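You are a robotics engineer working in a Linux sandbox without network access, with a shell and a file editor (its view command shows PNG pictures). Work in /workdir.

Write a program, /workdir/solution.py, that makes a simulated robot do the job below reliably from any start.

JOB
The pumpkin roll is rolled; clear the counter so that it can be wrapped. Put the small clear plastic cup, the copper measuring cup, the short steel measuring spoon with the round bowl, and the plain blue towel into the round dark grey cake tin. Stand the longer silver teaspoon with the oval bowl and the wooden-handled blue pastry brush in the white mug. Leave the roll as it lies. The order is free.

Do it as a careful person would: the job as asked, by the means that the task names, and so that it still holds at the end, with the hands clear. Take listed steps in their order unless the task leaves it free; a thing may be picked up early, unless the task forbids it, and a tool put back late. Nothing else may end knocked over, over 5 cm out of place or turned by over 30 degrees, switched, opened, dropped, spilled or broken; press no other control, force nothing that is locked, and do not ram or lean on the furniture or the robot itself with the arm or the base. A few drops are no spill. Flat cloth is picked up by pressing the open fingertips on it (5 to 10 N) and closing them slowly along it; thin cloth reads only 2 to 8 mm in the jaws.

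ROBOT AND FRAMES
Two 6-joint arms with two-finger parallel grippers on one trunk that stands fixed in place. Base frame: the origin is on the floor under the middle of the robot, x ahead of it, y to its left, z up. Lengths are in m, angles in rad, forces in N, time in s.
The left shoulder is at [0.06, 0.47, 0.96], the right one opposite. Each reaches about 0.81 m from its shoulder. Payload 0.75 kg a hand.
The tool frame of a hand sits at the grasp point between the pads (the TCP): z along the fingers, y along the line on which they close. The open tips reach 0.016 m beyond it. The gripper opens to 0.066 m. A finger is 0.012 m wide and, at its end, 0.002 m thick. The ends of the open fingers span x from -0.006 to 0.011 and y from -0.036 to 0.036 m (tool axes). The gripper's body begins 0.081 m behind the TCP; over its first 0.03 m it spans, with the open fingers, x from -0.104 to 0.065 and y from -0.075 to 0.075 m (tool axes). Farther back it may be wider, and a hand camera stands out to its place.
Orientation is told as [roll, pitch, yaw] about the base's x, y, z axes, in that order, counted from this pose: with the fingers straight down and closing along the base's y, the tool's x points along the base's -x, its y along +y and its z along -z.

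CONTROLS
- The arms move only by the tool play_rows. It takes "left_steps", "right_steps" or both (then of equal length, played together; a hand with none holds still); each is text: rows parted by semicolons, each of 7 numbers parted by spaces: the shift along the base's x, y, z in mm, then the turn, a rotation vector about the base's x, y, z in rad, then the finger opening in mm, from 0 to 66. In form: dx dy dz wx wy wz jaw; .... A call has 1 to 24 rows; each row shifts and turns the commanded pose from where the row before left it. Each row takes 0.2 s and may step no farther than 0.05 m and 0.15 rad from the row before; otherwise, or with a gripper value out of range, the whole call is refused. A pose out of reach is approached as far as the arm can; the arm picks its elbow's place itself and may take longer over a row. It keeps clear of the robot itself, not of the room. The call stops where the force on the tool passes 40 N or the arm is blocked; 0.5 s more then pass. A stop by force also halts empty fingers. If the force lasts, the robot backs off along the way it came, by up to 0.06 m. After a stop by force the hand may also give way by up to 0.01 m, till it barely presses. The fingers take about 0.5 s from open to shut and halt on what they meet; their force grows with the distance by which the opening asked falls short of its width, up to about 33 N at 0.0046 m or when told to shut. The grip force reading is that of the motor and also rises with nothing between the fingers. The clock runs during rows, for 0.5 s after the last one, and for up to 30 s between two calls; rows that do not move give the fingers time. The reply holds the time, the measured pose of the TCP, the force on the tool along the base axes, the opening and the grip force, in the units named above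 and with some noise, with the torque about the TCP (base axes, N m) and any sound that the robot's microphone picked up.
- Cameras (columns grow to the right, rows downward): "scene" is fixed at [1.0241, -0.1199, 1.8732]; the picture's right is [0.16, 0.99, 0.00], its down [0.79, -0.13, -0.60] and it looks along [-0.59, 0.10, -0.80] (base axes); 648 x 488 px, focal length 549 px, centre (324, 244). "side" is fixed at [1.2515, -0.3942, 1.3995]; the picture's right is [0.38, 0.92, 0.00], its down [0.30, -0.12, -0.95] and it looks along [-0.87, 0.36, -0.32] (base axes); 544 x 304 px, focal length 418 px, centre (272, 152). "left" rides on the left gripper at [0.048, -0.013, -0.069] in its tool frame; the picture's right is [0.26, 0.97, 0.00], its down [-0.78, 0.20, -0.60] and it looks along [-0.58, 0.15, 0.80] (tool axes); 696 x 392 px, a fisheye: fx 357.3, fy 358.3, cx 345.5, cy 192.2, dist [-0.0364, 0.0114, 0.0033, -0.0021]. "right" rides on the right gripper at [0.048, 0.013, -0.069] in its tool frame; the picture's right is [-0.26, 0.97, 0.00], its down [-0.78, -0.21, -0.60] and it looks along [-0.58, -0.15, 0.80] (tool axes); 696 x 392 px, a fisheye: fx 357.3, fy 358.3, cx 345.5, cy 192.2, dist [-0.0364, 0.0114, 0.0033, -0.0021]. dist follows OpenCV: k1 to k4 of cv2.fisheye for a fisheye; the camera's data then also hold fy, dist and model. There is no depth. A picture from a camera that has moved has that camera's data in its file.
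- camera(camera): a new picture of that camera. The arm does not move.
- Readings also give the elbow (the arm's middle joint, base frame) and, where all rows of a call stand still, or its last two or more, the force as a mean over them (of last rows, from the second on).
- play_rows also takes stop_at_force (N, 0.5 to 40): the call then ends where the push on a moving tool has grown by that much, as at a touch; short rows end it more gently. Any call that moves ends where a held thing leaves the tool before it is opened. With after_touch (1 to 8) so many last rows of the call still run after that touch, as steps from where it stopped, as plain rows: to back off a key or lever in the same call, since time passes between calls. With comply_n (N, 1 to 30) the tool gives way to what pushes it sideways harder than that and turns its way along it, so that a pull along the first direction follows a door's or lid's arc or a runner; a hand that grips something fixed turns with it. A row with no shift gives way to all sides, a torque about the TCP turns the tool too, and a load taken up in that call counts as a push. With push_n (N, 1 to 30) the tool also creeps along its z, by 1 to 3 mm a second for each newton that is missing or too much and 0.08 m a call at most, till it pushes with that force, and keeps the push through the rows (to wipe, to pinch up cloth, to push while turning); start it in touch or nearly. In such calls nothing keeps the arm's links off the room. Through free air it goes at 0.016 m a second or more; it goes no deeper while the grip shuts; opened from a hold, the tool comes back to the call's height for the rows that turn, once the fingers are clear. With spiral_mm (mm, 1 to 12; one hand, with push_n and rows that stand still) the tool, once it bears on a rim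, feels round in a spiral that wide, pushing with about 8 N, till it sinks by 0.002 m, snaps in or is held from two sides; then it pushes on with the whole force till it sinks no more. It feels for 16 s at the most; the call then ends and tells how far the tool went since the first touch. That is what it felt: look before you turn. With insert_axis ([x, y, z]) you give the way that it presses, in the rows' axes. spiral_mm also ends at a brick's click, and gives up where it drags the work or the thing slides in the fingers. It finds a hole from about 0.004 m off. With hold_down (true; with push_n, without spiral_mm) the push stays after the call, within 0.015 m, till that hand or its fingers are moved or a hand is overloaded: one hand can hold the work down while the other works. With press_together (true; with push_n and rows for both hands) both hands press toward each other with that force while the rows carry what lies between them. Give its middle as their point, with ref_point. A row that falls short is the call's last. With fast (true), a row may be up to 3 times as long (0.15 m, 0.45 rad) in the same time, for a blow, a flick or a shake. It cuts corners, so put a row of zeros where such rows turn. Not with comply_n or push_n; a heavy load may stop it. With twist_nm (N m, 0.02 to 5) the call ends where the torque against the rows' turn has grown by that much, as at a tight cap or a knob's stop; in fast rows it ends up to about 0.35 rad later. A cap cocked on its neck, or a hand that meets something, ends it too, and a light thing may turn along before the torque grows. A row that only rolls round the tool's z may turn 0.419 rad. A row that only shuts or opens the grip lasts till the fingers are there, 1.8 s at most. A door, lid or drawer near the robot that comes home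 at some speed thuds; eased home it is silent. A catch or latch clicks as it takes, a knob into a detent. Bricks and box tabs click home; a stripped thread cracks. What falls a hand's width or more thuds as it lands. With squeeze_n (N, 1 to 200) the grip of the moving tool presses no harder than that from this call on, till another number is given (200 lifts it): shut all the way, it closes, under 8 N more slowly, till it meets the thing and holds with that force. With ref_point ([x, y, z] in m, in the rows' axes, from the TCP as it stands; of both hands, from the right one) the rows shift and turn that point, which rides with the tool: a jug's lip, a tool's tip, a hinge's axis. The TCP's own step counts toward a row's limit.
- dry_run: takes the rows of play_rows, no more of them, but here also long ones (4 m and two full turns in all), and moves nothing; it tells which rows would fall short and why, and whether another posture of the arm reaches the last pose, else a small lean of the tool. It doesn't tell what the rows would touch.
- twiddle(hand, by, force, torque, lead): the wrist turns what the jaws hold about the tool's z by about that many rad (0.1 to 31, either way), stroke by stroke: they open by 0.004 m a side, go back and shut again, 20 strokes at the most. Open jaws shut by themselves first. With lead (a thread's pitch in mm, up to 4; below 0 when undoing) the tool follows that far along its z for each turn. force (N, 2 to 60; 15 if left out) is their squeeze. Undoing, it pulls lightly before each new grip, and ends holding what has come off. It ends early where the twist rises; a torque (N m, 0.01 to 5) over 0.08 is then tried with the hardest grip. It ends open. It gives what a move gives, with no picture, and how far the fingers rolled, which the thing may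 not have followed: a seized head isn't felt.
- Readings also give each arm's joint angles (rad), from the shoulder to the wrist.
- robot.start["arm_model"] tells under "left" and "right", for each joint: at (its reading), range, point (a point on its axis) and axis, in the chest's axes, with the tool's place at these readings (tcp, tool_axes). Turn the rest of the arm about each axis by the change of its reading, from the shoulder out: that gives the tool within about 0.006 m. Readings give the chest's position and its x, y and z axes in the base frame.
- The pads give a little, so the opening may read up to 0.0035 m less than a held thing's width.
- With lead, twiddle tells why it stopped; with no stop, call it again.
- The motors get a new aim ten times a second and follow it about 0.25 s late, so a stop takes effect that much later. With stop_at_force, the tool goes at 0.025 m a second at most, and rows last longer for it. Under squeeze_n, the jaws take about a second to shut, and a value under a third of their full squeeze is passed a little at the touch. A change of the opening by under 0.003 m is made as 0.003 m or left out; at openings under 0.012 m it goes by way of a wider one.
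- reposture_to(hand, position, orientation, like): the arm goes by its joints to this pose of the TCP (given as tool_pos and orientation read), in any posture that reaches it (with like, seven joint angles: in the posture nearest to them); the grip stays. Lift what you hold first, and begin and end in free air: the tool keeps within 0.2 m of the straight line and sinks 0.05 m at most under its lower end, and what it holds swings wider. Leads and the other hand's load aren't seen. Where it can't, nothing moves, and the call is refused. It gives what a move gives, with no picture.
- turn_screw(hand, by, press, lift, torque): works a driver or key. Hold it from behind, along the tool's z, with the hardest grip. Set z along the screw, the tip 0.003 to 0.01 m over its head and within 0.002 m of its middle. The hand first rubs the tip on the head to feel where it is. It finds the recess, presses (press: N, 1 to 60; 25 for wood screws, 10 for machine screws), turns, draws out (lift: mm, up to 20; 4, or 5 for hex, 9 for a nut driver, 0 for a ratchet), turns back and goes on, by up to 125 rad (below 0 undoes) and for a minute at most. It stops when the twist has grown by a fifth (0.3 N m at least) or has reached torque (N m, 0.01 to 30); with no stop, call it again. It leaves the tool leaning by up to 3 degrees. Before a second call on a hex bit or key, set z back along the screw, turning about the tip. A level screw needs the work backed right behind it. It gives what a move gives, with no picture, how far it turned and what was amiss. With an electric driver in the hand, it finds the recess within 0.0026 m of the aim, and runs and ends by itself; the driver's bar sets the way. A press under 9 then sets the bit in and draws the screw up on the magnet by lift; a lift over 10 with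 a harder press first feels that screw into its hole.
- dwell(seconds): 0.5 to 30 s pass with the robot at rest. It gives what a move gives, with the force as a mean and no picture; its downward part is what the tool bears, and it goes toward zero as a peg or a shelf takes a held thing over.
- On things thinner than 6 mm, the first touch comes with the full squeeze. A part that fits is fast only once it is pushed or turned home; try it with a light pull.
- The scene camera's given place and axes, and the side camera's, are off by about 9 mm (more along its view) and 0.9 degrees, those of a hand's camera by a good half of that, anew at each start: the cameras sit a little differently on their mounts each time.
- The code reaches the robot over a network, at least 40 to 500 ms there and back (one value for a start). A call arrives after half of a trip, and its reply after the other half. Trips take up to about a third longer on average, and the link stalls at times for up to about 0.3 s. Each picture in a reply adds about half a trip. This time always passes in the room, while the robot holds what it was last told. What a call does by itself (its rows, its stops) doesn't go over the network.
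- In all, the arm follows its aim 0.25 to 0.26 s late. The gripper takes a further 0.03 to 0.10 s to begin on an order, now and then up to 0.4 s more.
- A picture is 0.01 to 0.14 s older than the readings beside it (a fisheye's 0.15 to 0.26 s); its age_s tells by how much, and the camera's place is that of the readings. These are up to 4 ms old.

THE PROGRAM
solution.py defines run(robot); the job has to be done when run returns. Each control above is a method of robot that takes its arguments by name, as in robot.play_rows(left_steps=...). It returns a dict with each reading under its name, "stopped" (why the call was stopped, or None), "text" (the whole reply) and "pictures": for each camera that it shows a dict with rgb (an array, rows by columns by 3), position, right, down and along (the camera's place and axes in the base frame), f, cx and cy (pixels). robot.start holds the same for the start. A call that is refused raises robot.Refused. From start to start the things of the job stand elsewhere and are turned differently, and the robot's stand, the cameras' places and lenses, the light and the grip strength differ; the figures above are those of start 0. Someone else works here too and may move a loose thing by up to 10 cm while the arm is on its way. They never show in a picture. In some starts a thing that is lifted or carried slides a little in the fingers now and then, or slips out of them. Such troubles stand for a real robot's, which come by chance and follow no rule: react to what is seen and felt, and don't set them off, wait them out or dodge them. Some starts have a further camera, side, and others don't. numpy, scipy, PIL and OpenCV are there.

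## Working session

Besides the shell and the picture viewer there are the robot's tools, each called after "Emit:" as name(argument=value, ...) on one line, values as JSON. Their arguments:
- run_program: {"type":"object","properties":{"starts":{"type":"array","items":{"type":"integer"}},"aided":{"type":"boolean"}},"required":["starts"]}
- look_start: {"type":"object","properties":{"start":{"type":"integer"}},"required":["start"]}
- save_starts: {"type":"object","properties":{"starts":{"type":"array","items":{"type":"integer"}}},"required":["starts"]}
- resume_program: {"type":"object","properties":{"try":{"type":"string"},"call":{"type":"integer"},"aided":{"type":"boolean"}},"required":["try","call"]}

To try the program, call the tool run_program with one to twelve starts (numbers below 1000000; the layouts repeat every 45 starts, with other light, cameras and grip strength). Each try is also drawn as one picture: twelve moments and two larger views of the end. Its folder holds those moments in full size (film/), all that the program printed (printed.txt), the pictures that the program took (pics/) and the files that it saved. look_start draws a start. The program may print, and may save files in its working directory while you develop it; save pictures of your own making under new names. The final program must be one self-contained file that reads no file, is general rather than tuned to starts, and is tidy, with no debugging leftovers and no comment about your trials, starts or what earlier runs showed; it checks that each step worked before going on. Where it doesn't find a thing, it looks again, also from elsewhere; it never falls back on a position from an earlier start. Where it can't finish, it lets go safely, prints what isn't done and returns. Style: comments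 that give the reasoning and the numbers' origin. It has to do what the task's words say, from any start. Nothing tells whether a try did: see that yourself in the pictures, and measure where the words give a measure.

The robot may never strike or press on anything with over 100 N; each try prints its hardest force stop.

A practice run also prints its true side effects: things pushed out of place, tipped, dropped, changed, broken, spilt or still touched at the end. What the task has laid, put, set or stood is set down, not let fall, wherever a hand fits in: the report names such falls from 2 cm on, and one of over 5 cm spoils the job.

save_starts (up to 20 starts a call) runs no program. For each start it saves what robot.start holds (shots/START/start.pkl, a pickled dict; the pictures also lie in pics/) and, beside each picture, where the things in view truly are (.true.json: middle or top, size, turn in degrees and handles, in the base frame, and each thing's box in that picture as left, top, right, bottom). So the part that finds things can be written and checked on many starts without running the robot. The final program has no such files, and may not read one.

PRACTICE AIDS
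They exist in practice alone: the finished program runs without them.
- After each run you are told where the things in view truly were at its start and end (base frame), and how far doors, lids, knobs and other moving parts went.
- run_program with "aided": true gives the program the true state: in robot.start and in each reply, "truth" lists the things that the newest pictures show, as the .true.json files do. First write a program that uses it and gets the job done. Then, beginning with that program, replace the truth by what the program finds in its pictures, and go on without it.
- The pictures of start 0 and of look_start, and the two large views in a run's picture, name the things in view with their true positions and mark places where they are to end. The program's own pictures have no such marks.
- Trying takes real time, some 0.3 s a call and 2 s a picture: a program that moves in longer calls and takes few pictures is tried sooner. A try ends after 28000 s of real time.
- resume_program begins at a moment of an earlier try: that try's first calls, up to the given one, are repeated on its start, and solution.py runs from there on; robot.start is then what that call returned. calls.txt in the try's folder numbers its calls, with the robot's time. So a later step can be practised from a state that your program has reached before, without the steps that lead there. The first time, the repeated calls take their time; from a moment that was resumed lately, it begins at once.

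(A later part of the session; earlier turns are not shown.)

```bash
cd /workdir && cat src/i_plan*
```

```text
# ---------------------------------------------------------------- planning


AWKWARD, FORBIDDEN = 10, 50     # costs; an easy grip or drop costs 1 to 3
WITHDRAW = 0.06         # so far back the fingers are free of a handle that crosses them at a slant
REST_LEAN = 0.65        # a utensil that lies across the mug, from the foot of the wall to the rim


class Options:
    """Arrays that describe many ways to grip or set down a thing: the tool's pose (tcp, axes),
    the way from there `back` to where the hand hovers, the fingers' `opening` and a `cost`."""

    def __init__(self, **arrays):
        self.__dict__.update(arrays)

    def __len__(self):
        return len(self.cost)

    def __getitem__(self, index):
        return Options(**{name: array[index] for name, array in vars(self).items()})

    def __add__(self, other):
        return Options(**{name: np.concatenate([array, vars(other)[name]]) for name, array in vars(self).items()})

    def alone(self):
        """One option, as an array of one."""
        return Options(**{name: np.array([value]) for name, value in vars(self).items()})

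    def best(self, count, limit=FORBIDDEN):
        order = np.argsort(self.cost)[:count]
        return self[order[self.cost[order] < limit]]


def crowding(gap, least, scale):
    """The cost of a gap: forbidden under `least`, and fading over `scale` from there."""
    return 3 * np.exp(np.minimum((least - gap) / scale, 5)) + FORBIDDEN * (gap < least)


def stretching(q):
    """The cost of a posture. As the elbow straightens, its friction reads as an ever greater
    force on the tool, which reaches the robot's 40 N stop at a bend of about 0.35 rad."""
    return crowding(slack(q), 0.01, 0.06) + 2 * (0.4 / np.maximum(q[..., 2] - CRANK, 0.2)) ** 4


def appraise(arm, options, room, load=None, count=40):
    """The most promising options, with the cost of coming near the arm's limits or anything else."""
    shares = np.array([0, 0.15, 0.35, 0.65, 1])[:, None, None]
    options = options[options.cost < FORBIDDEN]
    options.q = arm.solve(options.tcp + shares * options.back, options.axes).swapaxes(0, 1)
    options.cost = options.cost + stretching(options.q).max(1)
    options = options.best(60 * count)

    def touching(options, stations, few):
        """The hand arrives within about 3 mm; the clouds' spacing hides 2 mm more of a load."""
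        pose = arm.pose(options.q[:, stations])
        fingers = finger_points(options.opening)[:, None, ::7 if few else 1]
        cost = crowding(room.least(carried(fingers, *pose)), 0.003, 0.004)
        if load is not None:
            points = carried(load[:40 if few else None], *pose)
            cost += crowding(Room(room.firm).least(points), 0.004, 0.003)
            cost += 8 * np.exp(-Room(room.loose).least(points) / 0.004)
        return cost

    # A first sifting by a few points saves most of the work.
    options = options[np.argsort(options.cost + touching(options, [0], True))[:8 * count]]
    options.cost += crowding(room.body_gap(arm, options.q[:, 0]), 0.004, 0.008)
    rough = options.cost + touching(options, [0, 2, 3], True)
    for chosen in np.split(np.argsort(rough), range(count, len(rough), count)):
        batch = options[chosen]
        batch.cost += touching(batch, range(5), False)
        batch.cost += crowding(room.body_gap(arm, batch.q[:, 2:]).min(1), 0.004, 0.002)
        if (batch.cost < FORBIDDEN).any() or (rough[chosen] > FORBIDDEN).any():
            break
    return batch.best(count, np.inf)


def grips(thing, choices):
    """Ways to grip a lying thing, one for each row of six choices between -1 and 1."""
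    place, side, slanted, pitch, turn, skew = np.clip(choices, -1, 0.999).T
    x, z, width, is_round = thing.kind.grips[np.int_((place + 1) / 2 * len(thing.kind.grips))].T
    point = thing.world(np.stack([x, 0 * x, z], -1))
    # The fingers close across a handle. Round a round body they may turn freely about its axis,
    # and on a cup that lies on its side they may close askew, up to across its corners.
    pitch, turn, skew = 1.08 * pitch, turn * is_round, skew * is_round
    on_side, upside_down = abs(thing.axes[2, 2]) < 0.7, is_round * (thing.axes[2, 2] < -0.7)
    azimuth = thing.yaw + np.pi * (side > 0) + (0.8 * skew if on_side else np.pi / 2 * turn)
    roll = 0.55 * turn if on_side else 0.3 * skew * upside_down
    axes = about(2, azimuth) @ about(0, roll) @ about(1, pitch) @ DOWN
    width += 0.01 * np.abs(skew) * on_side
    opening = np.minimum(width + 0.02, OPEN)
    # The thing lies 13 mm behind the fingertips if the counter allows. Beside a round body these
    # stay 3 mm above it, but beside a flat handle they are aimed into it, so that they surely touch.
    tcp = point - axes @ (0.0025, 0, 0.003)
    lowest = carried(finger_points(np.where(upside_down, width, opening), [.016]), tcp, axes)[..., 2].min(1)
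    raised = np.maximum(thing.level + np.where(is_round, 0.003, -0.001) - lowest, 0)
    # A cup that is upside down narrows upward and squirts out of the pads, unless one at least
    # bears on its very rim: the tips' lowest corners go down on the counter, just past its middle.
    tips = carried(finger_points(0, [.016]), tcp, axes)
    weight = np.exp((tips[..., 2].min(1, keepdims=True) - tips[..., 2]) / 0.001)[..., None]
    corner = (tips * weight).sum(1) / weight.sum(1) - 0.003 * axes[..., 2]
    tcp += np.where(upside_down[:, None], np.c_[(point - corner)[:, :2], thing.level - 0.002 - lowest],
                    raised[:, None] * UP)
    back = 0.06 * unit(unit(UP - axes[:, 2:, 1] * axes[..., 1]) - (slanted[:, None] > 0) * axes[..., 2])
    cost = 0.8 * pitch ** 2 + 0.2 * (slanted > 0) + 3 * np.linalg.norm(point - thing.cloud.mean(0), axis=1)
    cost += 3 * roll ** 2 + 1.5 * skew ** 2 + (raised / 0.003) ** 2 if on_side else 30 * roll ** 2
    return Options(tcp=tcp, axes=axes, back=back, opening=opening, cost=cost, point=point, width=width,
                   choices=choices)


def good_grips(arm, thing, room):
    """The ways in which this arm can take the thing, the cheapest first: random ones, and more
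    of them near the best of these."""
    def appraised(choices, count):
        options = appraise(arm, grips(thing, choices), room, count=count)
        # The open fingers must not come down on the thing itself.
        fingers = carried(finger_points(options.opening)[:, None], *arm.pose(options.q[:, :3]))
        options.cost += crowding(Room([thing]).least(fingers), 0.003, 0.002)
        return options.best(count, np.inf)

    options = appraised(RANDOM.uniform(-1, 1, (4000 if thing.kind.grips[:, 3].any() else 500, 6)), 300)
    if len(options) and options.cost[0] > 3:
        options += appraised(RANDOM.choice(options.choices[:10], 1000) + RANDOM.normal(0, 0.07, (1000, 6)), 40)
    return options.best(len(options))


def suited(options, thing, home):
    """The fingers stay above the mug's rim, so 0.1 m of a utensil have to lie below them."""
    along = (options.point - thing.position) @ thing.axes[:, 0]
    return options[(np.abs(along[:, None] - thing.kind.span).max(1) > 0.1) | (home.kind is TIN)]


def into_tin(choices, arm, held, grip, tin):
    """Ways to set a held thing down on the floor of the tin, one for each row of choices."""
    count = len(choices)
    # The rim is in the way of a slanted hand, so the hand rights itself partly and the thing tips.
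    righted = np.arccos(np.clip(-grip.axes[2, 2], -1, 1)) * np.abs(choices[:, :1])
    axes = (about(2, np.pi * choices[:, 1])
            @ rot(righted * unit(np.cross(UP, grip.axes[:, 2]) + (1e-9, 0, 0))) @ grip.axes)
    cloud = np.vstack([held.cloud[:80], finger_points(grip.opening, [.016])]) @ inverse(axes)
    offset = 0.07 * choices[:, 2:5] * (1, 1, 0)
    tcp = tin.middle + offset
    tcp[:, 2] = TIN_FLOOR + 0.002 - cloud[..., 2].min(1)
    level = held.cloud[:80] @ grip.axes[2]
    sinking = cloud[:, :80, 2].mean(1) - cloud[..., 2].min(1) - (level.mean() - level.min())
    # Things go to the wall, and rather to the far one, which suits a slanted hand. That leaves
    # room for the next ones.
    cost = ((sinking / 0.008) ** 2 + righted[:, 0] ** 2 + 3 - 30 * np.linalg.norm(offset, axis=1)
            - 10 * offset @ unit(tin.middle - SHOULDER[arm.side]))
    cost[np.linalg.norm((offset[:, None] + cloud)[..., :2], axis=-1).max(1) > TIN_INSIDE - 0.005] = np.inf
    return Options(tcp=tcp, axes=axes, back=np.tile(UP * (TIN_RIM - TIN_FLOOR + 0.025), (count, 1)),
                   opening=np.full(count, min(grip.width + 0.012, OPEN)), cost=cost)


def lower_end(held):
    """The end of a held utensil that lies farther from the fingers goes down."""
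    return 1 if -held.position @ held.axes[:, 0] > np.mean(held.kind.span) else -1


def into_mug(choices, arm, held, grip, mug):
    """Ways to stand a held utensil on the floor of the mug, one for each row of choices."""
    count, end = len(choices), lower_end(held)
    offsets = 0.028 * choices[:, :4].reshape(-1, 2, 2)
    foot, top = (np.c_[mug.middle[:2] + offsets[:, i], np.full(count, z)]
                 for i, z in enumerate((MUG_FLOOR + 0.007, MUG_RIM)))
    position, turned = standing(held.kind, end, foot, top, np.pi * choices[:, 4])
    axes = turned @ held.axes.T
    cloud = carried(held.kind.cloud[:60], position - mug.middle * (1, 1, 0), turned)
    wall = MUG_INSIDE - (np.linalg.norm(cloud[..., :2], axis=-1) * (cloud[..., 2] < MUG_RIM)).max(1)
    # Let go, it sinks against the rim; the less it has to sink the better.
    lever = np.abs(held.kind.cloud[:, 0].mean() - held.kind.span[end < 0])
    sinking = lever * (unit(top - foot)[:, 2] - np.cos(REST_LEAN))
    cost = (sinking / 0.01) ** 2 + 2 * np.maximum(axes[:, 2, 2] + 0.4, 0)
    cost[(wall < 0.004) | (axes[:, 2, 2] > 0.05)] = np.inf
    tcp = position - axes @ held.position
    # The foot comes in halfway between the two and goes on toward the wall as it sinks.
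    back = 1.3 * (top - foot) * (0.5, 0.5, 1)
    withdrawn = np.array([tcp, tcp + back]) - WITHDRAW * axes[..., 2]
    cost += crowding(slack(arm.solve(withdrawn, axes)).min(0), 0, 0.02)
    return Options(tcp=tcp, axes=axes, back=back, opening=np.full(count, grip.width + 0.016), cost=cost)


def drops(arm, held, grip, home, room, spreads=(0.15, 0.05), like=None):
    """The cheapest way in which this arm can put a held thing into its home, or None. Random ones
    are tried, or those near `like`, and then others ever nearer to the best of them."""
    choices = RANDOM.uniform(-1, 1, (3000 if home.kind is TIN else 12000, 5))
    if like is not None:
        choices = np.vstack([like.choices, like.choices + RANDOM.normal(0, 0.1, (600, 5)), choices])
    for spread in *spreads, 0:
        options = (into_tin if home.kind is TIN else into_mug)(choices, arm, held, grip, home)
        options.choices = choices
        options = appraise(arm, options, room, held.cloud)
        if not len(options):
            return None
        best = options.choices[:5]
        choices = np.vstack([best, RANDOM.choice(best, 600) + RANDOM.normal(0, spread, (600, 5))])
    return options[0] if options.cost[0] < FORBIDDEN else None


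def direct_plan(arms, thing, home, room, tries=8):
    """The cheapest way to take the thing straight to its home: (cost, arm, grip, drop)."""
    best = np.inf, None, None, None
    for arm in arms:
        if np.linalg.norm(home.middle - SHOULDER[arm.side]) > 0.83:     # beyond the fingertips
            continue
        options = suited(good_grips(arm, thing, room), thing, home)
        for _ in range(tries):
            if not len(options) or options.cost[0] + 2 > best[0]:
                break
            grip = options[0]
            drop = drops(arm, thing.seen_from(grip.tcp, grip.axes), grip, home, room, [0.12])
            if drop is not None and grip.cost + drop.cost < best[0]:
                best = grip.cost + drop.cost, arm, grip, drop
            # The next one to be tried has to differ in place or direction.
            options = options[(np.linalg.norm(options.point - grip.point, axis=1) > 0.025)
                              | (np.linalg.norm(options.axes - grip.axes, axis=(1, 2)) > 0.4)]
    return best


def pinches(towel, count=3000):
    """Ways to pinch up the towel: at its middle, closing along its long side. It then hangs
    as a fold that is only as wide as its short side, and so fits into the tin."""
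    middle = towel.mean(0)
    x, y, _ = np.linalg.svd(towel - middle, full_matrices=False)[2][0]
    dx, dy, turn, pitch = RANDOM.normal(0, 1, (4, count)) * RANDOM.uniform(0, 2, count)
    azimuth = np.arctan2(-x, y) + np.pi * RANDOM.integers(2, size=count) + 0.3 * turn
    tcp = middle + np.c_[0.012 * dx, 0.012 * dy, np.full(count, 0.026)]
    return Options(tcp=tcp, axes=tool_axes(azimuth, 0.15 * pitch), back=np.tile(0.1 * UP, (count, 1)),
                   opening=np.full(count, OPEN), cost=dx ** 2 + dy ** 2 + turn ** 2 + pitch ** 2)


def towel_drops(tin, count=4000):
    """Ways to lower the hanging towel into the middle of the tin, as far as the fingers can go."""
    offset = RANDOM.uniform(-1, 1, (count, 3)) * (0.015, 0.015, 0.025) + 0.025 * UP
    tilt, azimuth, roll = RANDOM.uniform((0, -1.5, -np.pi), (0.8, 1.5, np.pi), (count, 3)).T
    # At the hover its hem is 15 mm above the rim.
    tcp = tin.middle * (1, 1, 0) + (TOP + 0.05) * UP + offset
    back = (TIN_RIM + 0.125 - tcp[:, 2:]) * UP
    cost = ((offset / (0.01, 0.01, 0.02)) ** 2).sum(1) + 3 * tilt ** 2
    return Options(tcp=tcp, axes=tool_axes(azimuth, tilt, roll), back=back,
                   opening=np.full(count, 0.035), cost=cost)


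def onto_counter(options, thing, target):
    """These grips, moved along with the thing to the target."""
    turn = target.axes @ thing.axes.T
    moved = options[:]
    moved.tcp = target.position + (options.tcp - thing.position) @ turn.T + 0.002 * UP
    moved.axes, moved.back = turn @ options.axes, options.back @ turn.T
    moved.index = np.arange(len(options))
    return moved


def free_places(thing, bare, room, count=30000):
    """Random poses in which the thing would lie on bare counter and 15 mm clear of everything,
    with a cost for lying near the counter's edge or near other things."""
    inside = distance_transform_edt(np.pad(bare, 1))[1:-1, 1:-1] * COUNTER.cell
    cells = np.argwhere(inside > 0.015)
    spot = COUNTER.at(RANDOM.choice(cells, count) + RANDOM.uniform(-0.5, 0.5, (count, 2)))
    yaw, model = RANDOM.uniform(-np.pi, np.pi, count), Thing.lying(thing.kind, np.zeros(3), 0, thing.rest)
    position = spot * (1, 1, 0) + about(2, yaw) @ model.position
    axes = about(2, yaw) @ model.axes
    cloud = carried(thing.kind.cloud[:20], position, axes)
    margin = map_coordinates(inside, np.moveaxis(COUNTER.index(cloud), -1, 0), order=1).min(1)
    places = Options(spot=spot, yaw=yaw, position=position, axes=axes, cost=crowding(margin, 0.008, 0.012))
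    places = places[margin > 0.008]
    places.cost += crowding(room.least(cloud[margin > 0.008]), 0.015, 0.006)
    return places.best(count)


def strain(arm, options, thing, places):
    """For each of the places, the cost of the easiest of these grips there, by reach alone."""
    turn = (places.axes @ thing.axes.T)[:, None]
    tcp = places.position[:, None] + apply(turn, options.tcp - thing.position)
    cost = options.cost + stretching(arm.solve(tcp, turn @ options.axes))
    return cost.min(1, initial=FORBIDDEN)


def relay_plan(arms, thing, home, room, bare, tries=6):
    """A way to lay the thing down where the arm nearest to its home can go on with it:
    (cost of both moves, arm, grip, place)."""
    taker = min(arms, key=lambda arm: np.linalg.norm(home.middle - SHOULDER[arm.side]))
    givers = {arm: good_grips(arm, thing, room).best(150) for arm in arms}
    places = free_places(thing, bare, room)
    places = places[RANDOM.permutation(len(places))[:4000]]
    places.total = places.cost + np.min([strain(arm, options[::4], thing, places)
                                         for arm, options in givers.items()], 0)
    places = places[places.total < FORBIDDEN]
    places.total += strain(taker, suited(grips(thing, RANDOM.uniform(-1, 1, (300, 6))), thing, home)[:80], thing, places)
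    places = places[np.argsort(places.total)]
    places = places[places.total < FORBIDDEN]
    best = np.inf, None, None, None
    while len(places) and tries > 0:
        place = places[0]
        target = Thing.lying(thing.kind, place.spot, place.yaw, thing.rest)
        ways = [(way.cost[0], arm, options[way.index[0]]) for arm, options in givers.items()
                for way in [appraise(arm, onto_counter(options, thing, target), room, count=8).best(1)]
                if len(way)]
        cost, arm, grip = min(ways, key=lambda way: way[0], default=best[:1] + (None, None))
        cost += place.cost + direct_plan([taker], target, home, room, 3)[0] if ways else np.inf
        if cost < best[0]:
            best = cost, arm, grip, target
        tries -= 1 if np.isfinite(cost) else 0.15
        # The next one to be tried has to differ in place or direction.
        places = places[apart(places.spot, place.spot) / 0.04 + np.abs(wrap(places.yaw - place.yaw)) / 0.5 > 1]
    return best
```

```bash
cd /workdir && cat src/j_watch*
```

```text
# ---------------------------------------------------------------- keeping track of the counter

# Here the hands hide nothing of the counter from the scene camera.
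PARKING = {'left': np.array([0.30, 0.42, 1.17]), 'right': np.array([0.30, -0.40, 1.17])}
# The stretch of counter that each hand's camera surveys: its ends in x and in y.
BEAT = {'left': ((0.36, 0.70), (-0.1, 0.3)), 'right': ((0.42, 0.72), (-0.4, 0.12))}
HOME = {CLEAR_CUP: TIN, COPPER_CUP: TIN, MEASURING_SPOON: TIN, TEASPOON: MUG, BRUSH: MUG}
SIMILAR = {CLEAR_CUP, MEASURING_SPOON, TEASPOON}        # in colour and in the size of their bowls


def sure(thing, least=0.38):
    """In two close views a thing scores 0.42 or more and a look-alike 0.37 at most."""
    return thing is not None and thing.score > least and thing.seen > 0.8


def spots_over(x, y, spacing=0.03):
    return np.stack(combinations(np.arange(*x, spacing), np.arange(*y, spacing), [TOP]), -1)


class Kitchen:
    """The two arms, what is known of the counter, and the ways to look at it."""

    def __init__(self, robot):
        self.robot = robot
        self.arms = [Arm(robot, side) for side in SHOULDER]
        self.things = {}            # by kind, as last seen; not what is in a hand
        self.stowed = set()         # the kinds that are in their homes
        self.lost = set()           # those that are no longer where they were last seen
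        self.towel = None           # points on it
        self.nudge = np.zeros(6)    # of the scene camera
        # Until the counter has been surveyed, all of it counts as taken up to the mug's height.
        self.clutter = Field(box((0.3, 0.9), (-0.6, 0.8), (TOP, MUG_RIM), 0.02), 0.02)
        self.surveyed, self.ours, self.slab = [], [], None

    def others(self, *kinds):
        return [thing for kind, thing in self.things.items() if kind not in kinds]

    def room(self, arm=None, without=None, postures=()):
        """What is in the way. For a given arm that includes the other one, also in `postures`."""
        beside = [other.field(*postures) for other in self.arms if arm and other is not arm]
        return Room([self.clutter] + beside + self.others(without, *self.stowed),
                    [thing for thing in self.others() if thing.kind in self.stowed])

    def move(self, arm, goal, urgent=False):
        arm.follow(route(arm, goal, self.room(arm), urgent))

    def park(self, but=None):
        """Take the free arms out of the way."""
        for arm in self.arms:
            if arm is not but and not arm.parked and not arm.held:
                self.move(arm, arm.solve(PARKING[arm.side], DOWN), urgent=True)
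                arm.parked = True

    def screens(self, but=None, loads=True):
        """What hides the counter from the cameras."""
        hulls = [hull for arm in self.arms if arm is not but for hull in arm.hulls()]
        return hulls + [hull for arm in self.arms if arm.held and loads
                        for hull in arm.held.carried(*arm.pose(arm.q)).hulls]

    def scene(self, loads=True):
        view = View(self.robot.camera(camera='scene')['pictures']['scene'], None, self.screens(None, loads))
        view.nudge = self.nudge
        view.place()
        return view

    def picture(self, arm, loads=True):
        return arm.picture(self.screens(arm, loads))

    def look(self, spots, count=2, distance=0.19):
        """New views of these spots, by a free hand if one can see them, and by the scene camera."""
        def reluctance(arm):
            return apart(spots.mean(0), SHOULDER[arm.side]) + 0.15 * arm.parked + 10 * bool(arm.held)

        views = []
        for arm in sorted(self.arms, key=reluctance):
            with suppress(NoWay):
                while len(views) < count:
                    self.park(but=arm)
                    self.move(arm, best_view(arm, spots, views, self.room(arm), distance))
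                    views.append(self.picture(arm))
        return views + [self.scene()]

    def tour(self, rolls, earlier=()):
        """Views of all the counter; different wrist angles tell the errors of the joints apart."""
        views = []
        for arm in self.arms:
            self.park(but=arm)
            for roll in rolls:
                own = [view for view in [*earlier, *views] if view.arm is arm]
                with suppress(NoWay):
                    self.move(arm, best_view(arm, spots_over(*BEAT[arm.side]), own, self.room(arm), 0.24, roll))
                    views.append(self.picture(arm))
        self.park()
        return views

    def survey(self):
        """Calibrate the arms on a round of pictures, and find everything in these."""
        views = []
        for _ in range(3):
            views += self.tour((0, 1.3, 2.5, 0.6, -1.3, -2.5, -0.6), views)
            scene = self.scene()
            if calibrate(self.arms, [scene] + views):
                break
        else:
            raise Trouble('the cameras could not be calibrated')
        self.nudge, views = scene.nudge, [scene] + views
        # The large and the colourful first: they then cannot be taken for one of the spoons.
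        for kind in TIN, MUG, BRUSH, COPPER_CUP, TEASPOON, MEASURING_SPOON, CLEAR_CUP:
            found = self.unrivalled(kind, views, self.others())
            if found and found[0].score > 0.25:
                self.things[kind] = found[0]
            if not found or not sure(found[0]):
                self.lost.add(kind)
        self.towel = find_towel(views, self.others())
        self.ours = [thing.cloud for thing in self.others()] + [self.towel] * (self.towel is not None)
        self.surveyed, self.slab = views, find_slab(views)
        self.clutter = clutter(views, self.slab, self.ours)
        self.check([scene])

    def worktop(self, thing):
        """The map of where this thing could be laid: the bare counter and its own place."""
        own = np.zeros(COUNTER.shape, np.uint8)
        fill_hull(own, COUNTER.index(thing.cloud)[:, ::-1])
        return self.slab & (bare_counter([self.scene()]) | (cv2.dilate(own, np.ones((5, 5))) > 0))

    def note(self, thing):
        """Take down a thing's new pose; what is in it has moved along."""
        kind, before = thing.kind, self.things.get(thing.kind, thing)
        for inside in self.stowed:
            if HOME.get(inside) is kind:
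                self.things[inside] = self.things[inside].shifted(thing.middle - before.middle)
        self.things[kind] = thing
        if self.clutter.distance(thing.cloud).min() < 0:      # the survey took it for clutter
            self.ours.append(thing.cloud)
            self.clutter = clutter(self.surveyed, self.slab, self.ours)

    def check(self, views):
        """Bring the things on the counter up to date; tells whether none of them has gone."""
        in_place = True
        for kind in [kind for kind in self.things if kind not in self.stowed | self.lost]:
            thing, others = self.things[kind], self.others(kind, *[TIN] * self.in_tin(kind))
            again = refit(thing, views, others)
            if sure(again):
                # A partial view must not spoil a pose that it bears out nearly as well.
                if fit([thing], np.zeros((1, 3)), views, others, 0.001).score < 0.8 * again.score:
                    self.note(again)
            elif again and again.seen > 0.2 and again.score < 0.11:
                in_place = False
                self.lost.add(kind)
                for guess in self.candidates(kind, views, others, thing.middle)[:1]:
                    if guess.score > 0.25:
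                        self.note(guess)
        return in_place

    def in_tin(self, kind):
        return self.things[kind].level == TIN_FLOOR

    def search_tin(self, kind, views):
        """The thing in the tin, or None. The things in there look much alike, so nearness to
        where it was last known has to help."""
        tin, last = self.things[TIN], self.things.get(kind, self.things[TIN])
        found = search(kind, [against_tin(view, tin) for view in views], self.others(kind, TIN),
                       TIN_FLOOR, tin.middle, TIN_INSIDE, 4)
        return max((thing for thing in found if thing.score > 0.22 and thing.seen > 0.7
                    and apart(thing.cloud, tin.middle).max() < TIN_INSIDE + 0.015),
                   key=lambda thing: thing.score - 3 * apart(thing.middle, last.middle), default=None)

    def unrivalled(self, kind, views, others, near=None):
        """The likeliest places of a thing on the counter, but for those that a similar thing
        fits better whose own place is not known."""
        found = search(kind, views, others, near=near)
        placed = {kind, *self.stowed, *(thing.kind for thing in others)}
        placed |= {arm.held.kind for arm in self.arms if arm.held}
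        for similar in SIMILAR - placed if kind in SIMILAR else ():
            for rival in search(similar, views, others, near=near)[:1]:
                found = [thing for thing in found
                         if thing.score > rival.score or apart(thing.middle, rival.middle) > 0.02]
        return found

    def candidates(self, kind, views, others, near=None):
        """The same, with what the survey took for clutter marked down as a likely look-alike."""
        found = self.unrivalled(kind, views, others, near)
        for thing in found:
            thing.score -= 0.1 * (np.median(self.clutter.distance(thing.cloud)) < 0.005)
        return sorted((thing for thing in found if thing.score > 0.17), key=lambda thing: -thing.score)

    def suspects(self, kind):
        """Where a thing may be: where it was, what the scene camera shows, what a new tour shows."""
        last = [self.things[kind]] if kind in self.things else []
        if kind not in self.lost:
            yield from last
        self.park()
        shown = self.candidates(kind, [self.scene()], self.others(kind))[:2]
        yield from sorted(last + shown, key=lambda thing: -getattr(thing, 'score', 0.25))
        yield from self.candidates(kind, self.tour((0, 1.3, -1.3)) + [self.scene()], self.others(kind))[:3]

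    def locate(self, kind):
        """Find a thing by new, close views. A poor match counts only if nothing else turns up:
        a spoon that juts out over the counter's edge has no better one."""
        thing, poor = None, []
        for suspect in self.suspects(kind):
            views = self.look(suspect.cloud[:20])
            found = self.candidates(kind, views, self.others(kind, *self.lost), suspect.middle)[:1]
            if found and sure(found[0], 0.28):
                thing = found[0]
            elif kind in HOME and TIN in self.things and apart(suspect.middle, self.things[TIN].middle) < 0.16:
                thing = self.search_tin(kind, views)
            if thing:
                break
            poor += [match for match in found if sure(match, 0.21)]
        thing = thing or max(poor, key=lambda match: match.score, default=None)
        self.lost.discard(kind)
        if thing is None:
            self.things.pop(kind, None)
            raise NoWay('the %s was not found' % kind.name)
        self.note(thing)
        self.check(views)

    def catch_up(self):
        """Find whatever has been moved, for it may be in the way."""
        for kind in sorted(self.lost, key=lambda kind: -kind.radius):
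            try:
                self.locate(kind)
            except Trouble as trouble:
                print(trouble)

    def home(self, kind):
        home = HOME.get(kind, TIN)
        if home not in self.things:
            self.locate(home)
        return self.things[home]

    def locate_towel(self):
        """Points on the towel, from a hand's view: the scene camera alone is up to 15 mm off."""
        for attempt in range(3):
            if attempt or self.towel is None:
                self.park()
                views = [self.scene()] + (self.tour((0, 1.3, -1.3)) if attempt == 2 else [])
                self.towel = find_towel(views, self.others(TIN))
            if self.towel is not None:
                guess, views = self.towel.mean(0), self.look(spread_out(self.towel, 30), 1, 0.24)
                on_tin = apart(guess, self.home(TOWEL).middle) < TIN_INSIDE + 0.03      # after a miss
                self.towel = find_towel(views, self.others(TIN, *self.stowed - {BRUSH}), TIN_RIM if on_tin else TOP)
                if self.towel is not None and apart(self.towel.mean(0), guess) < (0.08 if on_tin else 0.03):
                    return self.check(views)
        raise NoWay('the towel was not found')
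```

```bash
cd /workdir && cat src/k_job*; cat exp/dbg.py; cat build.sh
```

```text
# ---------------------------------------------------------------- the job

class Job(Kitchen):
    """The steps of the job. Each checks its own outcome and raises Trouble if it did not work."""

    def confirm(self, views):
        """Before a hand comes down: someone may have moved a thing while it was on its way."""
        if not self.check(views):
            raise Trouble('no longer in its place: ' + ', '.join(kind.name for kind in self.lost))

    def reach(self, arm, way):
        """From the hover to the end of the way; a halt on the way takes out the joints' lag."""
        arm.slide(way.tcp + 0.015 * unit(way.back), way.axes, 0.015)
        return arm.slide(way.tcp, way.axes, 0.006, learn=False)

    def take(self, arm, grip, thing):
        kind = thing.kind
        self.park(but=arm)
        arm.set_jaw(grip.opening, squeeze_n=200)
        self.move(arm, grip.q[-1])
        self.confirm([self.picture(arm), self.scene()])
        way = copy.copy(grip)
        way.tcp = grip.tcp + self.things[kind].world((grip.point - thing.position) @ thing.axes) - grip.point
        try:
            miss = self.reach(arm, way)
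            if np.linalg.norm(miss) > 0.008:
                raise Trouble('the fingers did not get to the %s' % kind.name)
            arm.set_jaw(0, squeeze_n=kind.squeeze)
            # The pads give by up to 3.5 mm, and a tapered thing is taken a little lower or higher.
            if not max(grip.width - 0.014, 0.003) < arm.opening < grip.width + 0.008:
                raise Trouble('the fingers missed the %s' % kind.name)
        except Trouble:
            arm.set_jaw(grip.opening)
            arm.slide(way.tcp + way.back, way.axes)
            raise
        # The fingers centre the thing between them, but it keeps its place along the pads.
        miss -= way.axes[:, 1] * (miss @ way.axes[:, 1])
        arm.held = self.things.pop(kind).seen_from(way.tcp + miss, way.axes)
        arm.slide(way.tcp + way.back, way.axes)
        if not arm.holds():
            raise Trouble('the %s has slipped out' % kind.name)

    def open_hand(self, arm, opening=OPEN):
        """What was in the fingers has yet to be looked for, below where they are."""
        if arm.held and arm.held.kind is not TOWEL:
            thing = arm.held.carried(*arm.pose(arm.q))
            self.things[thing.kind] = Thing.lying(thing.kind, thing.middle, np.arctan2(*thing.axes[1::-1, 0]))
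            self.lost.add(thing.kind)
        arm.held = None
        arm.set_jaw(opening, squeeze_n=200)

    def set_down(self, arm, way):
        """From the hover: lower the load and let go of it."""
        self.reach(arm, way)
        if not arm.holds():
            raise Trouble('the %s has slipped out' % arm.held.kind.name)
        self.open_hand(arm, way.opening)

    def lay_down(self, arm, grip, thing, targets):
        """Lay the held thing, which lay as `thing`, on the first of the targets that can be reached."""
        room = self.room()
        for target in targets:
            ways = appraise(arm, onto_counter(grip.alone(), thing, target), room, arm.held.cloud).best(1)
            if len(ways):
                way = ways[0]
                self.move(arm, way.q[-1])
                self.confirm([self.scene()])
                self.set_down(arm, way)
                self.things[thing.kind] = target
                self.lost.discard(thing.kind)
                arm.slide(way.tcp + way.back, way.axes)
                return
        raise NoWay('no place to lay the %s down' % thing.kind.name)

    def plan_drop(self, arm, grip, like):
        home = self.home(arm.held.kind)
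        drop = drops(arm, arm.held, grip, home, self.room(arm), like=like)
        if drop is None:
            raise NoWay('no way into the %s with this grip' % home.kind.name)
        return drop

    def settle(self, kind, seen):
        """Take a thing as stowed if it was seen in its home."""
        if seen is None:
            raise Trouble('the %s is not seen in the %s' % (kind.name, HOME[kind].name))
        self.things[kind] = seen
        self.lost.discard(kind)
        self.stowed.add(kind)

    def put_in_tin(self, arm, grip, drop):
        kind = arm.held.kind
        drop = self.plan_drop(arm, grip, drop)
        self.move(arm, drop.q[-1])
        self.confirm([self.scene()])
        self.set_down(arm, drop)
        arm.slide(drop.tcp + drop.back, drop.axes, 0.015)
        arm.set_jaw(OPEN)
        self.settle(kind, self.search_tin(kind, self.look(self.things[kind].cloud[:20], 1)))

    def put_in_mug(self, arm, grip, drop):
        """The other hand's camera stands by, and pictures from before show what is new in its view:
        first how the utensil sits in the fingers, then whether it stands in the mug."""
        kind, end = arm.held.kind, lower_end(arm.held)
        watcher = next(other for other in self.arms if other is not arm)

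        def watch(loads=False):
            return ([] if watcher.parked else [self.picture(watcher, loads)]) + [self.scene(loads)]

        def news():
            return [changes(a, b, self.things[MUG]) for a, b in zip(before, watch())]

        drop = self.plan_drop(arm, grip, drop)
        self.move(arm, arm.solve(drop.tcp + drop.back - WITHDRAW * drop.axes[:, 2], drop.axes))
        spots = np.vstack([arm.held.carried(*arm.pose(drop.q[i])).cloud[:12] for i in (1, -1)])
        with suppress(NoWay):
            room = self.room(watcher, postures=drop.q[::2])
            self.move(watcher, best_view(watcher, spots[spots[:, 2] > MUG_RIM], [], room, 0.22))
        before = watch(loads=True)
        self.confirm(before)
        try:
            for _ in range(4):
                drop = self.plan_drop(arm, grip, drop)
                self.move(arm, drop.q[-1])
                expected = arm.held.carried(*arm.pose(arm.q))
                seen = fit_held(arm.held, *arm.pose(arm.q), news())
                # A true fit scores about 0.4, and is good to 3 mm.
                if seen.score < 0.25 or np.linalg.norm(seen.cloud - expected.cloud, axis=1).max() < 0.006:
                    break
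                arm.held = seen.seen_from(*arm.pose(arm.q))
            self.set_down(arm, drop)
        except Trouble as trouble:
            if arm.holds():
                raise
            print(trouble)      # from here it may well have slipped into the mug
            self.open_hand(arm, drop.opening)
        tcp, axes = arm.pose(arm.q)
        arm.slide(tcp - WITHDRAW * axes[:, 2], axes, 0.008)
        arm.set_jaw(OPEN)
        seen = fit_standing(kind, end, self.things[MUG], news())
        self.settle(kind, seen if seen.score > 0.1 else None)

    def deliver(self, arm, action):
        """Do something with the load; after trouble, go back, look what has changed and retry."""
        raised = arm.q - (0, 0.1, 0, 0, 0, 0)
        for tries_left in 2, 1, 0:
            try:
                self.park()
                return action()
            except Trouble as trouble:
                if not (tries_left and arm.holds()):
                    raise
                print(trouble)
            self.park()
            self.move(arm, raised, urgent=True)
            self.catch_up()

    def stow(self, kind):
        """Take a thing to its home, or to a place from which the way there is easier."""
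        self.locate(kind)
        self.catch_up()
        home = self.home(kind)
        thing, room = self.things[kind], self.room(without=kind)
        if home.kind is TIN and self.in_tin(kind):
            return self.settle(kind, thing)
        cost, arm, grip, drop = direct_plan(self.arms, thing, home, room)
        action = partial(self.put_in_tin if home.kind is TIN else self.put_in_mug, arm, grip, drop)
        if cost > AWKWARD:
            self.park()
            relay = relay_plan(self.arms, thing, home, room, self.worktop(thing))
            if relay[0] + 2 < cost:     # one grip more is a risk of its own
                _, arm, grip, target = relay
                action = partial(self.lay_down, arm, grip, thing, [target])
        if arm is None:
            raise NoWay('no way to take the %s to the %s' % (kind.name, home.kind.name))
        self.take(arm, grip, thing)
        try:
            self.deliver(arm, action)
        except Trouble:
            if arm.holds():
                places = free_places(thing, self.worktop(thing), self.room())
                places = places[np.argsort(places.cost + 10 * apart(places.spot, thing.middle)
                                           + np.abs(wrap(places.yaw - thing.yaw)))[:200]]
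                targets = [Thing.lying(kind, *pose, thing.rest) for pose in zip(places.spot, places.yaw)]
                self.deliver(arm, partial(self.lay_down, arm, grip, thing, [thing] + targets))
            raise

    def easiest(self, arms, options, what):
        """The arm that does one of these the most easily, and its way."""
        ways = [(arm, appraise(arm, options, self.room()).best(1)) for arm in arms]
        ways = [(arm, way[0]) for arm, way in ways if len(way)]
        if not ways:
            raise NoWay('no way to ' + what)
        return min(ways, key=lambda pair: pair[1].cost)

    def stow_towel(self):
        self.locate_towel()
        self.catch_up()
        on_tin = self.towel[0, 2] > TOP     # the fingers then feel their way down from the rim
        arm, pinch = self.easiest(self.arms, pinches(self.towel), 'take the towel')
        self.park(but=arm)
        arm.set_jaw(OPEN, squeeze_n=200)
        self.move(arm, pinch.q[-1])
        views = [self.picture(arm), self.scene()]
        self.confirm(views)
        if not (on_tin or towel_lies(self.towel, views, self.others())):
            raise Trouble('no longer in its place: towel')
        arm.slide(pinch.tcp, pinch.axes)
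        # As the task tells: press with 5 to 10 N, and close slowly along the cloth.
        still = np.zeros(3), np.zeros(3)
        arm.play([(*still, OPEN)] * (24 if on_tin else 8), push_n=7)
        arm.play([(*still, jaw) for jaw in np.r_[OPEN, np.linspace(OPEN, 0, 17), 0, 0, 0, 0]], push_n=7)
        arm.jaw, arm.aim = 0, None
        arm.held = Thing(TOWEL, np.zeros(3), LEVEL)
        arm.slide(pinch.tcp + pinch.back, pinch.axes, 0.015)
        if not arm.holds():
            raise Trouble('the fingers did not get hold of the towel')
        arm.follow([arm.q - (0, 0.12, 0, 0, 0, 0)], 0.02)
        self.deliver(arm, partial(self.put_towel, arm))

    def put_towel(self, arm):
        tin = self.home(TOWEL)
        _, drop = self.easiest([arm], towel_drops(tin), 'lower the towel into the tin')
        self.move(arm, drop.q[-1])
        self.confirm([self.scene()])
        self.set_down(arm, drop)
        arm.slide(drop.tcp + drop.back, drop.axes, 0.02)
        arm.set_jaw(OPEN)
        views = self.look(tin.middle + circle(0.04, TIN_INSIDE), 1, 0.24)
        self.towel = find_towel(views, self.others(*set(self.things) - {BRUSH}), TIN_RIM)
        # Seen at the rim's height, no more than 5 square centimetres may lie beyond the rim.
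        if self.towel is None or (apart(self.towel, tin.middle) > TIN_INSIDE + 0.015).sum() > 125:
            raise Trouble('the towel is not all in the tin')
        self.stowed.add(TOWEL)

    def audit(self):
        """Look over the counter once more for whatever counts as stowed."""
        self.park()
        scene = self.scene()
        for kind in self.stowed - {TOWEL}:
            for suspect in self.candidates(kind, [scene], self.others())[:1]:
                if suspect.score > 0.22:
                    found = self.candidates(kind, self.look(suspect.cloud[:20]), self.others(), suspect.middle)
                    if found and sure(found[0]):
                        print('the %s lies on the counter' % kind.name)
                        self.stowed.discard(kind)
                        self.note(found[0])

    def free_hands(self):
        """After trouble. A load is first lowered for as long as there is room below it."""
        for arm in self.arms:
            if arm.holds():
                if arm.held.kind is TOWEL:      # it folds up as it comes down
                    arm.held = None
                tcp, axes = arm.pose(arm.q)
                q = arm.solve(tcp - np.arange(0, 0.4, 0.004)[:, None] * UP, axes)
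                free = (self.room(arm).whole_gap(arm, q) > 0.004) & (slack(q) > -0.05)
                with suppress(Trouble):
                    arm.follow(q[:max(free.argmin(), 1)], 0.012, learn=False)
            if arm.held or arm.jaw < OPEN:
                self.open_hand(arm)

    def attempt(self, step, *kinds):
        """Try a step, and leave the hands free whatever comes of it; tells whether trying it
        again at once makes sense."""
        try:
            step(*kinds)
        except Exception as trouble:        # a refused call or a failed fit must not end the job
            print(trouble)
            with suppress(Trouble, self.robot.Refused):
                self.free_hands()
            return not isinstance(trouble, NoWay)
        return True

    def persist(self, kind, step):
        for _ in range(5):
            if kind in self.stowed or not self.attempt(step):
                break

    def work(self):
        """The cups go first, which makes room for the rest, and the tall brush after the teaspoon.
        What cannot be done at its turn may become possible when the others are gone. The towel
        comes last, since it hides what is in the tin."""
        self.survey()
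        for _ in range(3):
            for kind in HOME:
                self.persist(kind, partial(self.stow, kind))
            self.attempt(self.audit)
            if self.stowed >= set(HOME):
                break
        for _ in range(2):
            self.persist(TOWEL, self.stow_towel)


def run(robot):
    job = Job(robot)
    job.attempt(job.work)
    job.attempt(job.park)
    left = [kind.name for kind in (*HOME, TOWEL) if kind not in job.stowed]
    print('Not put away: ' + ', '.join(left) if left else 'The counter is cleared.')


# ================= development logging (not part of the final program)
import pickle, time, sys, traceback, builtins
np.set_printoptions(precision=1, suppress=True, linewidth=220)
_out = open('out.txt', 'w'); _S = dict(t=0, n=0, truth={}, pics=0, job=None); _D = []
_NAMES = {'clear cup': 'small clear cup', 'copper cup': 'copper measuring cup', 'measuring spoon': 'steel measuring spoon'}
def L(*a): builtins.print('[%3d %4.0fs]' % (_S['n'], _S['t']), *a, file=_out, flush=True)
def print(*a):
    L('PRINT', *a); builtins.print(*a); e = sys.exc_info()[1]
    if e and not isinstance(e, Trouble): L('CRASH', traceback.format_exc())
class _Abort(BaseException): pass
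class _Robot:
    def __init__(s, r): s.r = r; s.start = r.start; s.Refused = r.Refused; s.note(r.start)
    def note(s, r):
        _S['t'] = r.get('time', _S['t'])
        for t in r.get('truth', []): _S['truth'][t['name']] = dict(t, n=_S['n'])
        if r.get('stopped'): L('STOPPED', r['stopped'], r['text'][:300].replace('\n', ' '))
        for k in r:
            if 'sound' in k or 'hear' in k: L('SOUND', r[k])
    def __getattr__(s, k):
        def f(**a):
            if _S['pics'] > 170: raise _Abort()
            r = getattr(s.r, k)(**a); _S['n'] += 1; _S['pics'] += k == 'camera'; s.note(r); return r
        return f
def _d(v): return dict(focal=v.focal, centre=v.centre, dist=v.dist, position=v.position, axes=v.axes, side=v.arm and v.arm.side, clear=np.packbits(v.clear), n=v.n, before=getattr(v, 'before', None))
def _t(t): return None if t is None else dict({k: x for k, x in vars(t).items() if k != 'kind'}, kind=t.kind.name)
def _dump(tag, views, **k):
    j = _S['job']; _D.append(dict(tag=tag, n=_S['n'], views=[_d(v) for v in views], things={k.name: _t(t) for k, t in j.things.items()}, stowed=[k.name for k in j.stowed], truth=dict(_S['truth']),
        arms={a.side: dict(pose=a.pose(a.q), opening=a.opening, held=_t(a.held), hulls=a.hulls()) for a in j.arms}, **k))
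def _s(t):
    if t is None: return 'None'
    o = '%s %s' % (t.kind.name, t.middle * 1000)
    if hasattr(t, 'yaw'): o += ' yaw %d rest %d' % (np.degrees(t.yaw), t.rest)
    if hasattr(t, 'score'): o += ' sc %.2f seen %.2f' % (t.score, t.seen)
    return o
def _truth(kind):
    t = _S['truth'].get(_NAMES.get(kind.name, kind.name))
    return '' if not t else 'TRUE@%d %s %s' % (t['n'], np.array(t['centre']) * 1000, {k: x for k, x in t.items() if k in ('yaw', 'top_z', 'tilt', 'tilt_deg')})
def _wrap(owner, name, after=None, before=None):
    f = getattr(owner, name) if owner else globals()[name]
    def g(*a, **k):
        if before: before(*a, **k)
        t0 = time.process_time(); r = f(*a, **k); _S['dt'] = time.process_time() - t0
        if after: after(r, *a, **k)
        return r
    if owner: setattr(owner, name, g)
    else: globals()[name] = g
def _g(g): return 'tilt %d roll %d cost %.1f open %d' % (np.degrees(np.arccos(-g.axes[2, 2])), np.degrees(np.arcsin(g.axes[2, 1])), g.cost, g.opening * 1000)
_wrap(View, '__init__', lambda r, v, *a: setattr(v, 'n', _S['pics']))
_wrap(None, 'calibrate', lambda r, arms, v: L('calibrate', r, len(v), '%.0fs' % _S['dt']))
_wrap(None, 'search', lambda r, kind, v, *a, **k: L('  search', len(v), '|'.join(_s(t) for t in r[:1]), ['%.2f' % t.score for t in r[1:3]], _truth(kind), '%.0fs' % _S['dt']))
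_wrap(Kitchen, 'survey', lambda r, s: _dump('survey', s.surveyed, slab=s.slab, errors=[a.errors for a in s.arms]))
_wrap(Kitchen, 'look', lambda r, *a, **k: _dump('look', r))
_wrap(Kitchen, 'locate', None, lambda s, kind: L('locate', kind.name))
_wrap(Job, 'stow', None, lambda s, kind: (_S.update(depth=0), L('=== stow', kind.name)))
def _chk(s, views):
    L('  check', len(views), ' '.join('%s:%s' % (k.name[:5], 'x' if t is None else '%.2f/%.2f/%.0f' % (t.score, t.seen, 1000 * np.linalg.norm(t.middle - s.things[k].middle))) for k in s.things if k not in s.stowed and k not in s.lost for t in [refit(s.things[k], views, s.others(k))]))
    if len(views) < 3: _dump('check', views)
_wrap(Kitchen, 'check', None, _chk)
_wrap(None, 'relay_plan', lambda r, *a: L('relay %.1f' % r[0], r[1] and (r[1].side, _g(r[2]), _s(r[3])), '%.0fs' % _S['dt']), lambda *a: _S.update(depth=1))
_wrap(None, 'direct_plan', lambda r, arms, th, *a: _S.get('depth') or L('direct %.1f' % r[0], r[1] and (r[1].side, _g(r[2]), 'x %.3f' % ((r[2].point - th.position) @ th.axes[:, 0]), 'drop', _g(r[3])), '%.0fs' % _S['dt']))
_wrap(Job, 'plan_drop', lambda r, s, arm, *a: L('  drop', _g(r), r.tcp * 1000, 'lean %d end %d' % (np.degrees(np.arccos(abs((r.axes @ arm.held.axes)[2, 0]))), lower_end(arm.held))))
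_wrap(Job, 'reach', lambda r, s, arm, way: (L('  reach miss', r * 1000, 'turn', np.degrees(rotvec(arm.pose(arm.q)[1] @ way.axes.T)), 'F', np.array(arm.reply[arm.side + '_force'])), _S.get('snap') and not arm.held and _dump('reach', [s.picture(arm)])))
_wrap(Arm, 'set_jaw', lambda r, arm, o, **k: o == 0 and L('  shut opening %.1f grip %.1f' % (arm.opening * 1000, arm.reply[arm.side + '_grasp_force'])))
_wrap(Job, 'take', lambda r, s, arm, *a: (L('  lifted opening %.1f' % (arm.opening * 1000)), _S.get('snap') and _dump('lifted', [s.picture(arm, False)])))
_wrap(Job, 'open_hand', None, lambda s, arm, *o: L('  let go at opening %.1f' % (arm.opening * 1000)))
_wrap(Job, 'audit', None, lambda s: L('=== audit'))
_wrap(None, 'towel_lies', lambda r, *a: L('  towel lies', r))
def _rh(r, held, tcp, axes, views):
    h = r.seen_from(tcp, axes); L('  in hand', _s(r), 'shift', (h.position - held.position) * 1000, 'turn', np.degrees(rotvec(h.axes @ held.axes.T)), _truth(r.kind), '%.0fs' % _S['dt']); _dump('held', views, fit=_t(r))
_wrap(None, 'fit_held', _rh)
_wrap(None, 'fit_standing', lambda r, kind, end, mug, views: (L('  standing', _s(r), 'az %d foot %d' % (np.degrees(r.azimuth), r.foot * 1000), r.cloud.mean(0) * 1000, _truth(kind), '%.0fs' % _S['dt']), _dump('standing', views, fit=_t(r))))
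_wrap(None, 'changes', lambda r, a, b, mug: setattr(r, 'before', a.n))
_wrap(None, 'find_towel', lambda r, *a: L('  towel', None if r is None else (r.mean(0) * 1000, len(r) * .04), _S['truth'].get('plain tea towel', {}).get('centre')))
_wrap(Job, 'easiest', lambda r, s, arms, o, what: L('  ', what, r[0].side, _g(r[1]), r[1].tcp * 1000))
_wrap(Job, 'stow_towel', None, lambda s: L('=== towel'))
_wrap(Kitchen, '__init__', lambda r, s, *a: _S.update(job=s))
_run = run
def run(robot):
    try: _run(_Robot(robot))
    except _Abort: print('too many pictures')
    L('done cpu %.0f' % time.process_time())
    pickle.dump(_D, open('data.pkl', 'wb'))
#!/bin/sh
cd /workdir; if [ "$1" = final ]; then cat src/[a-z]_*.py > solution.py; else cat src/[a-z]_*.py exp/dbg.py > solution.py; fi
python -m py_compile solution.py && (python -m pyflakes solution.py 2>/dev/null; wc -l solution.py)
```

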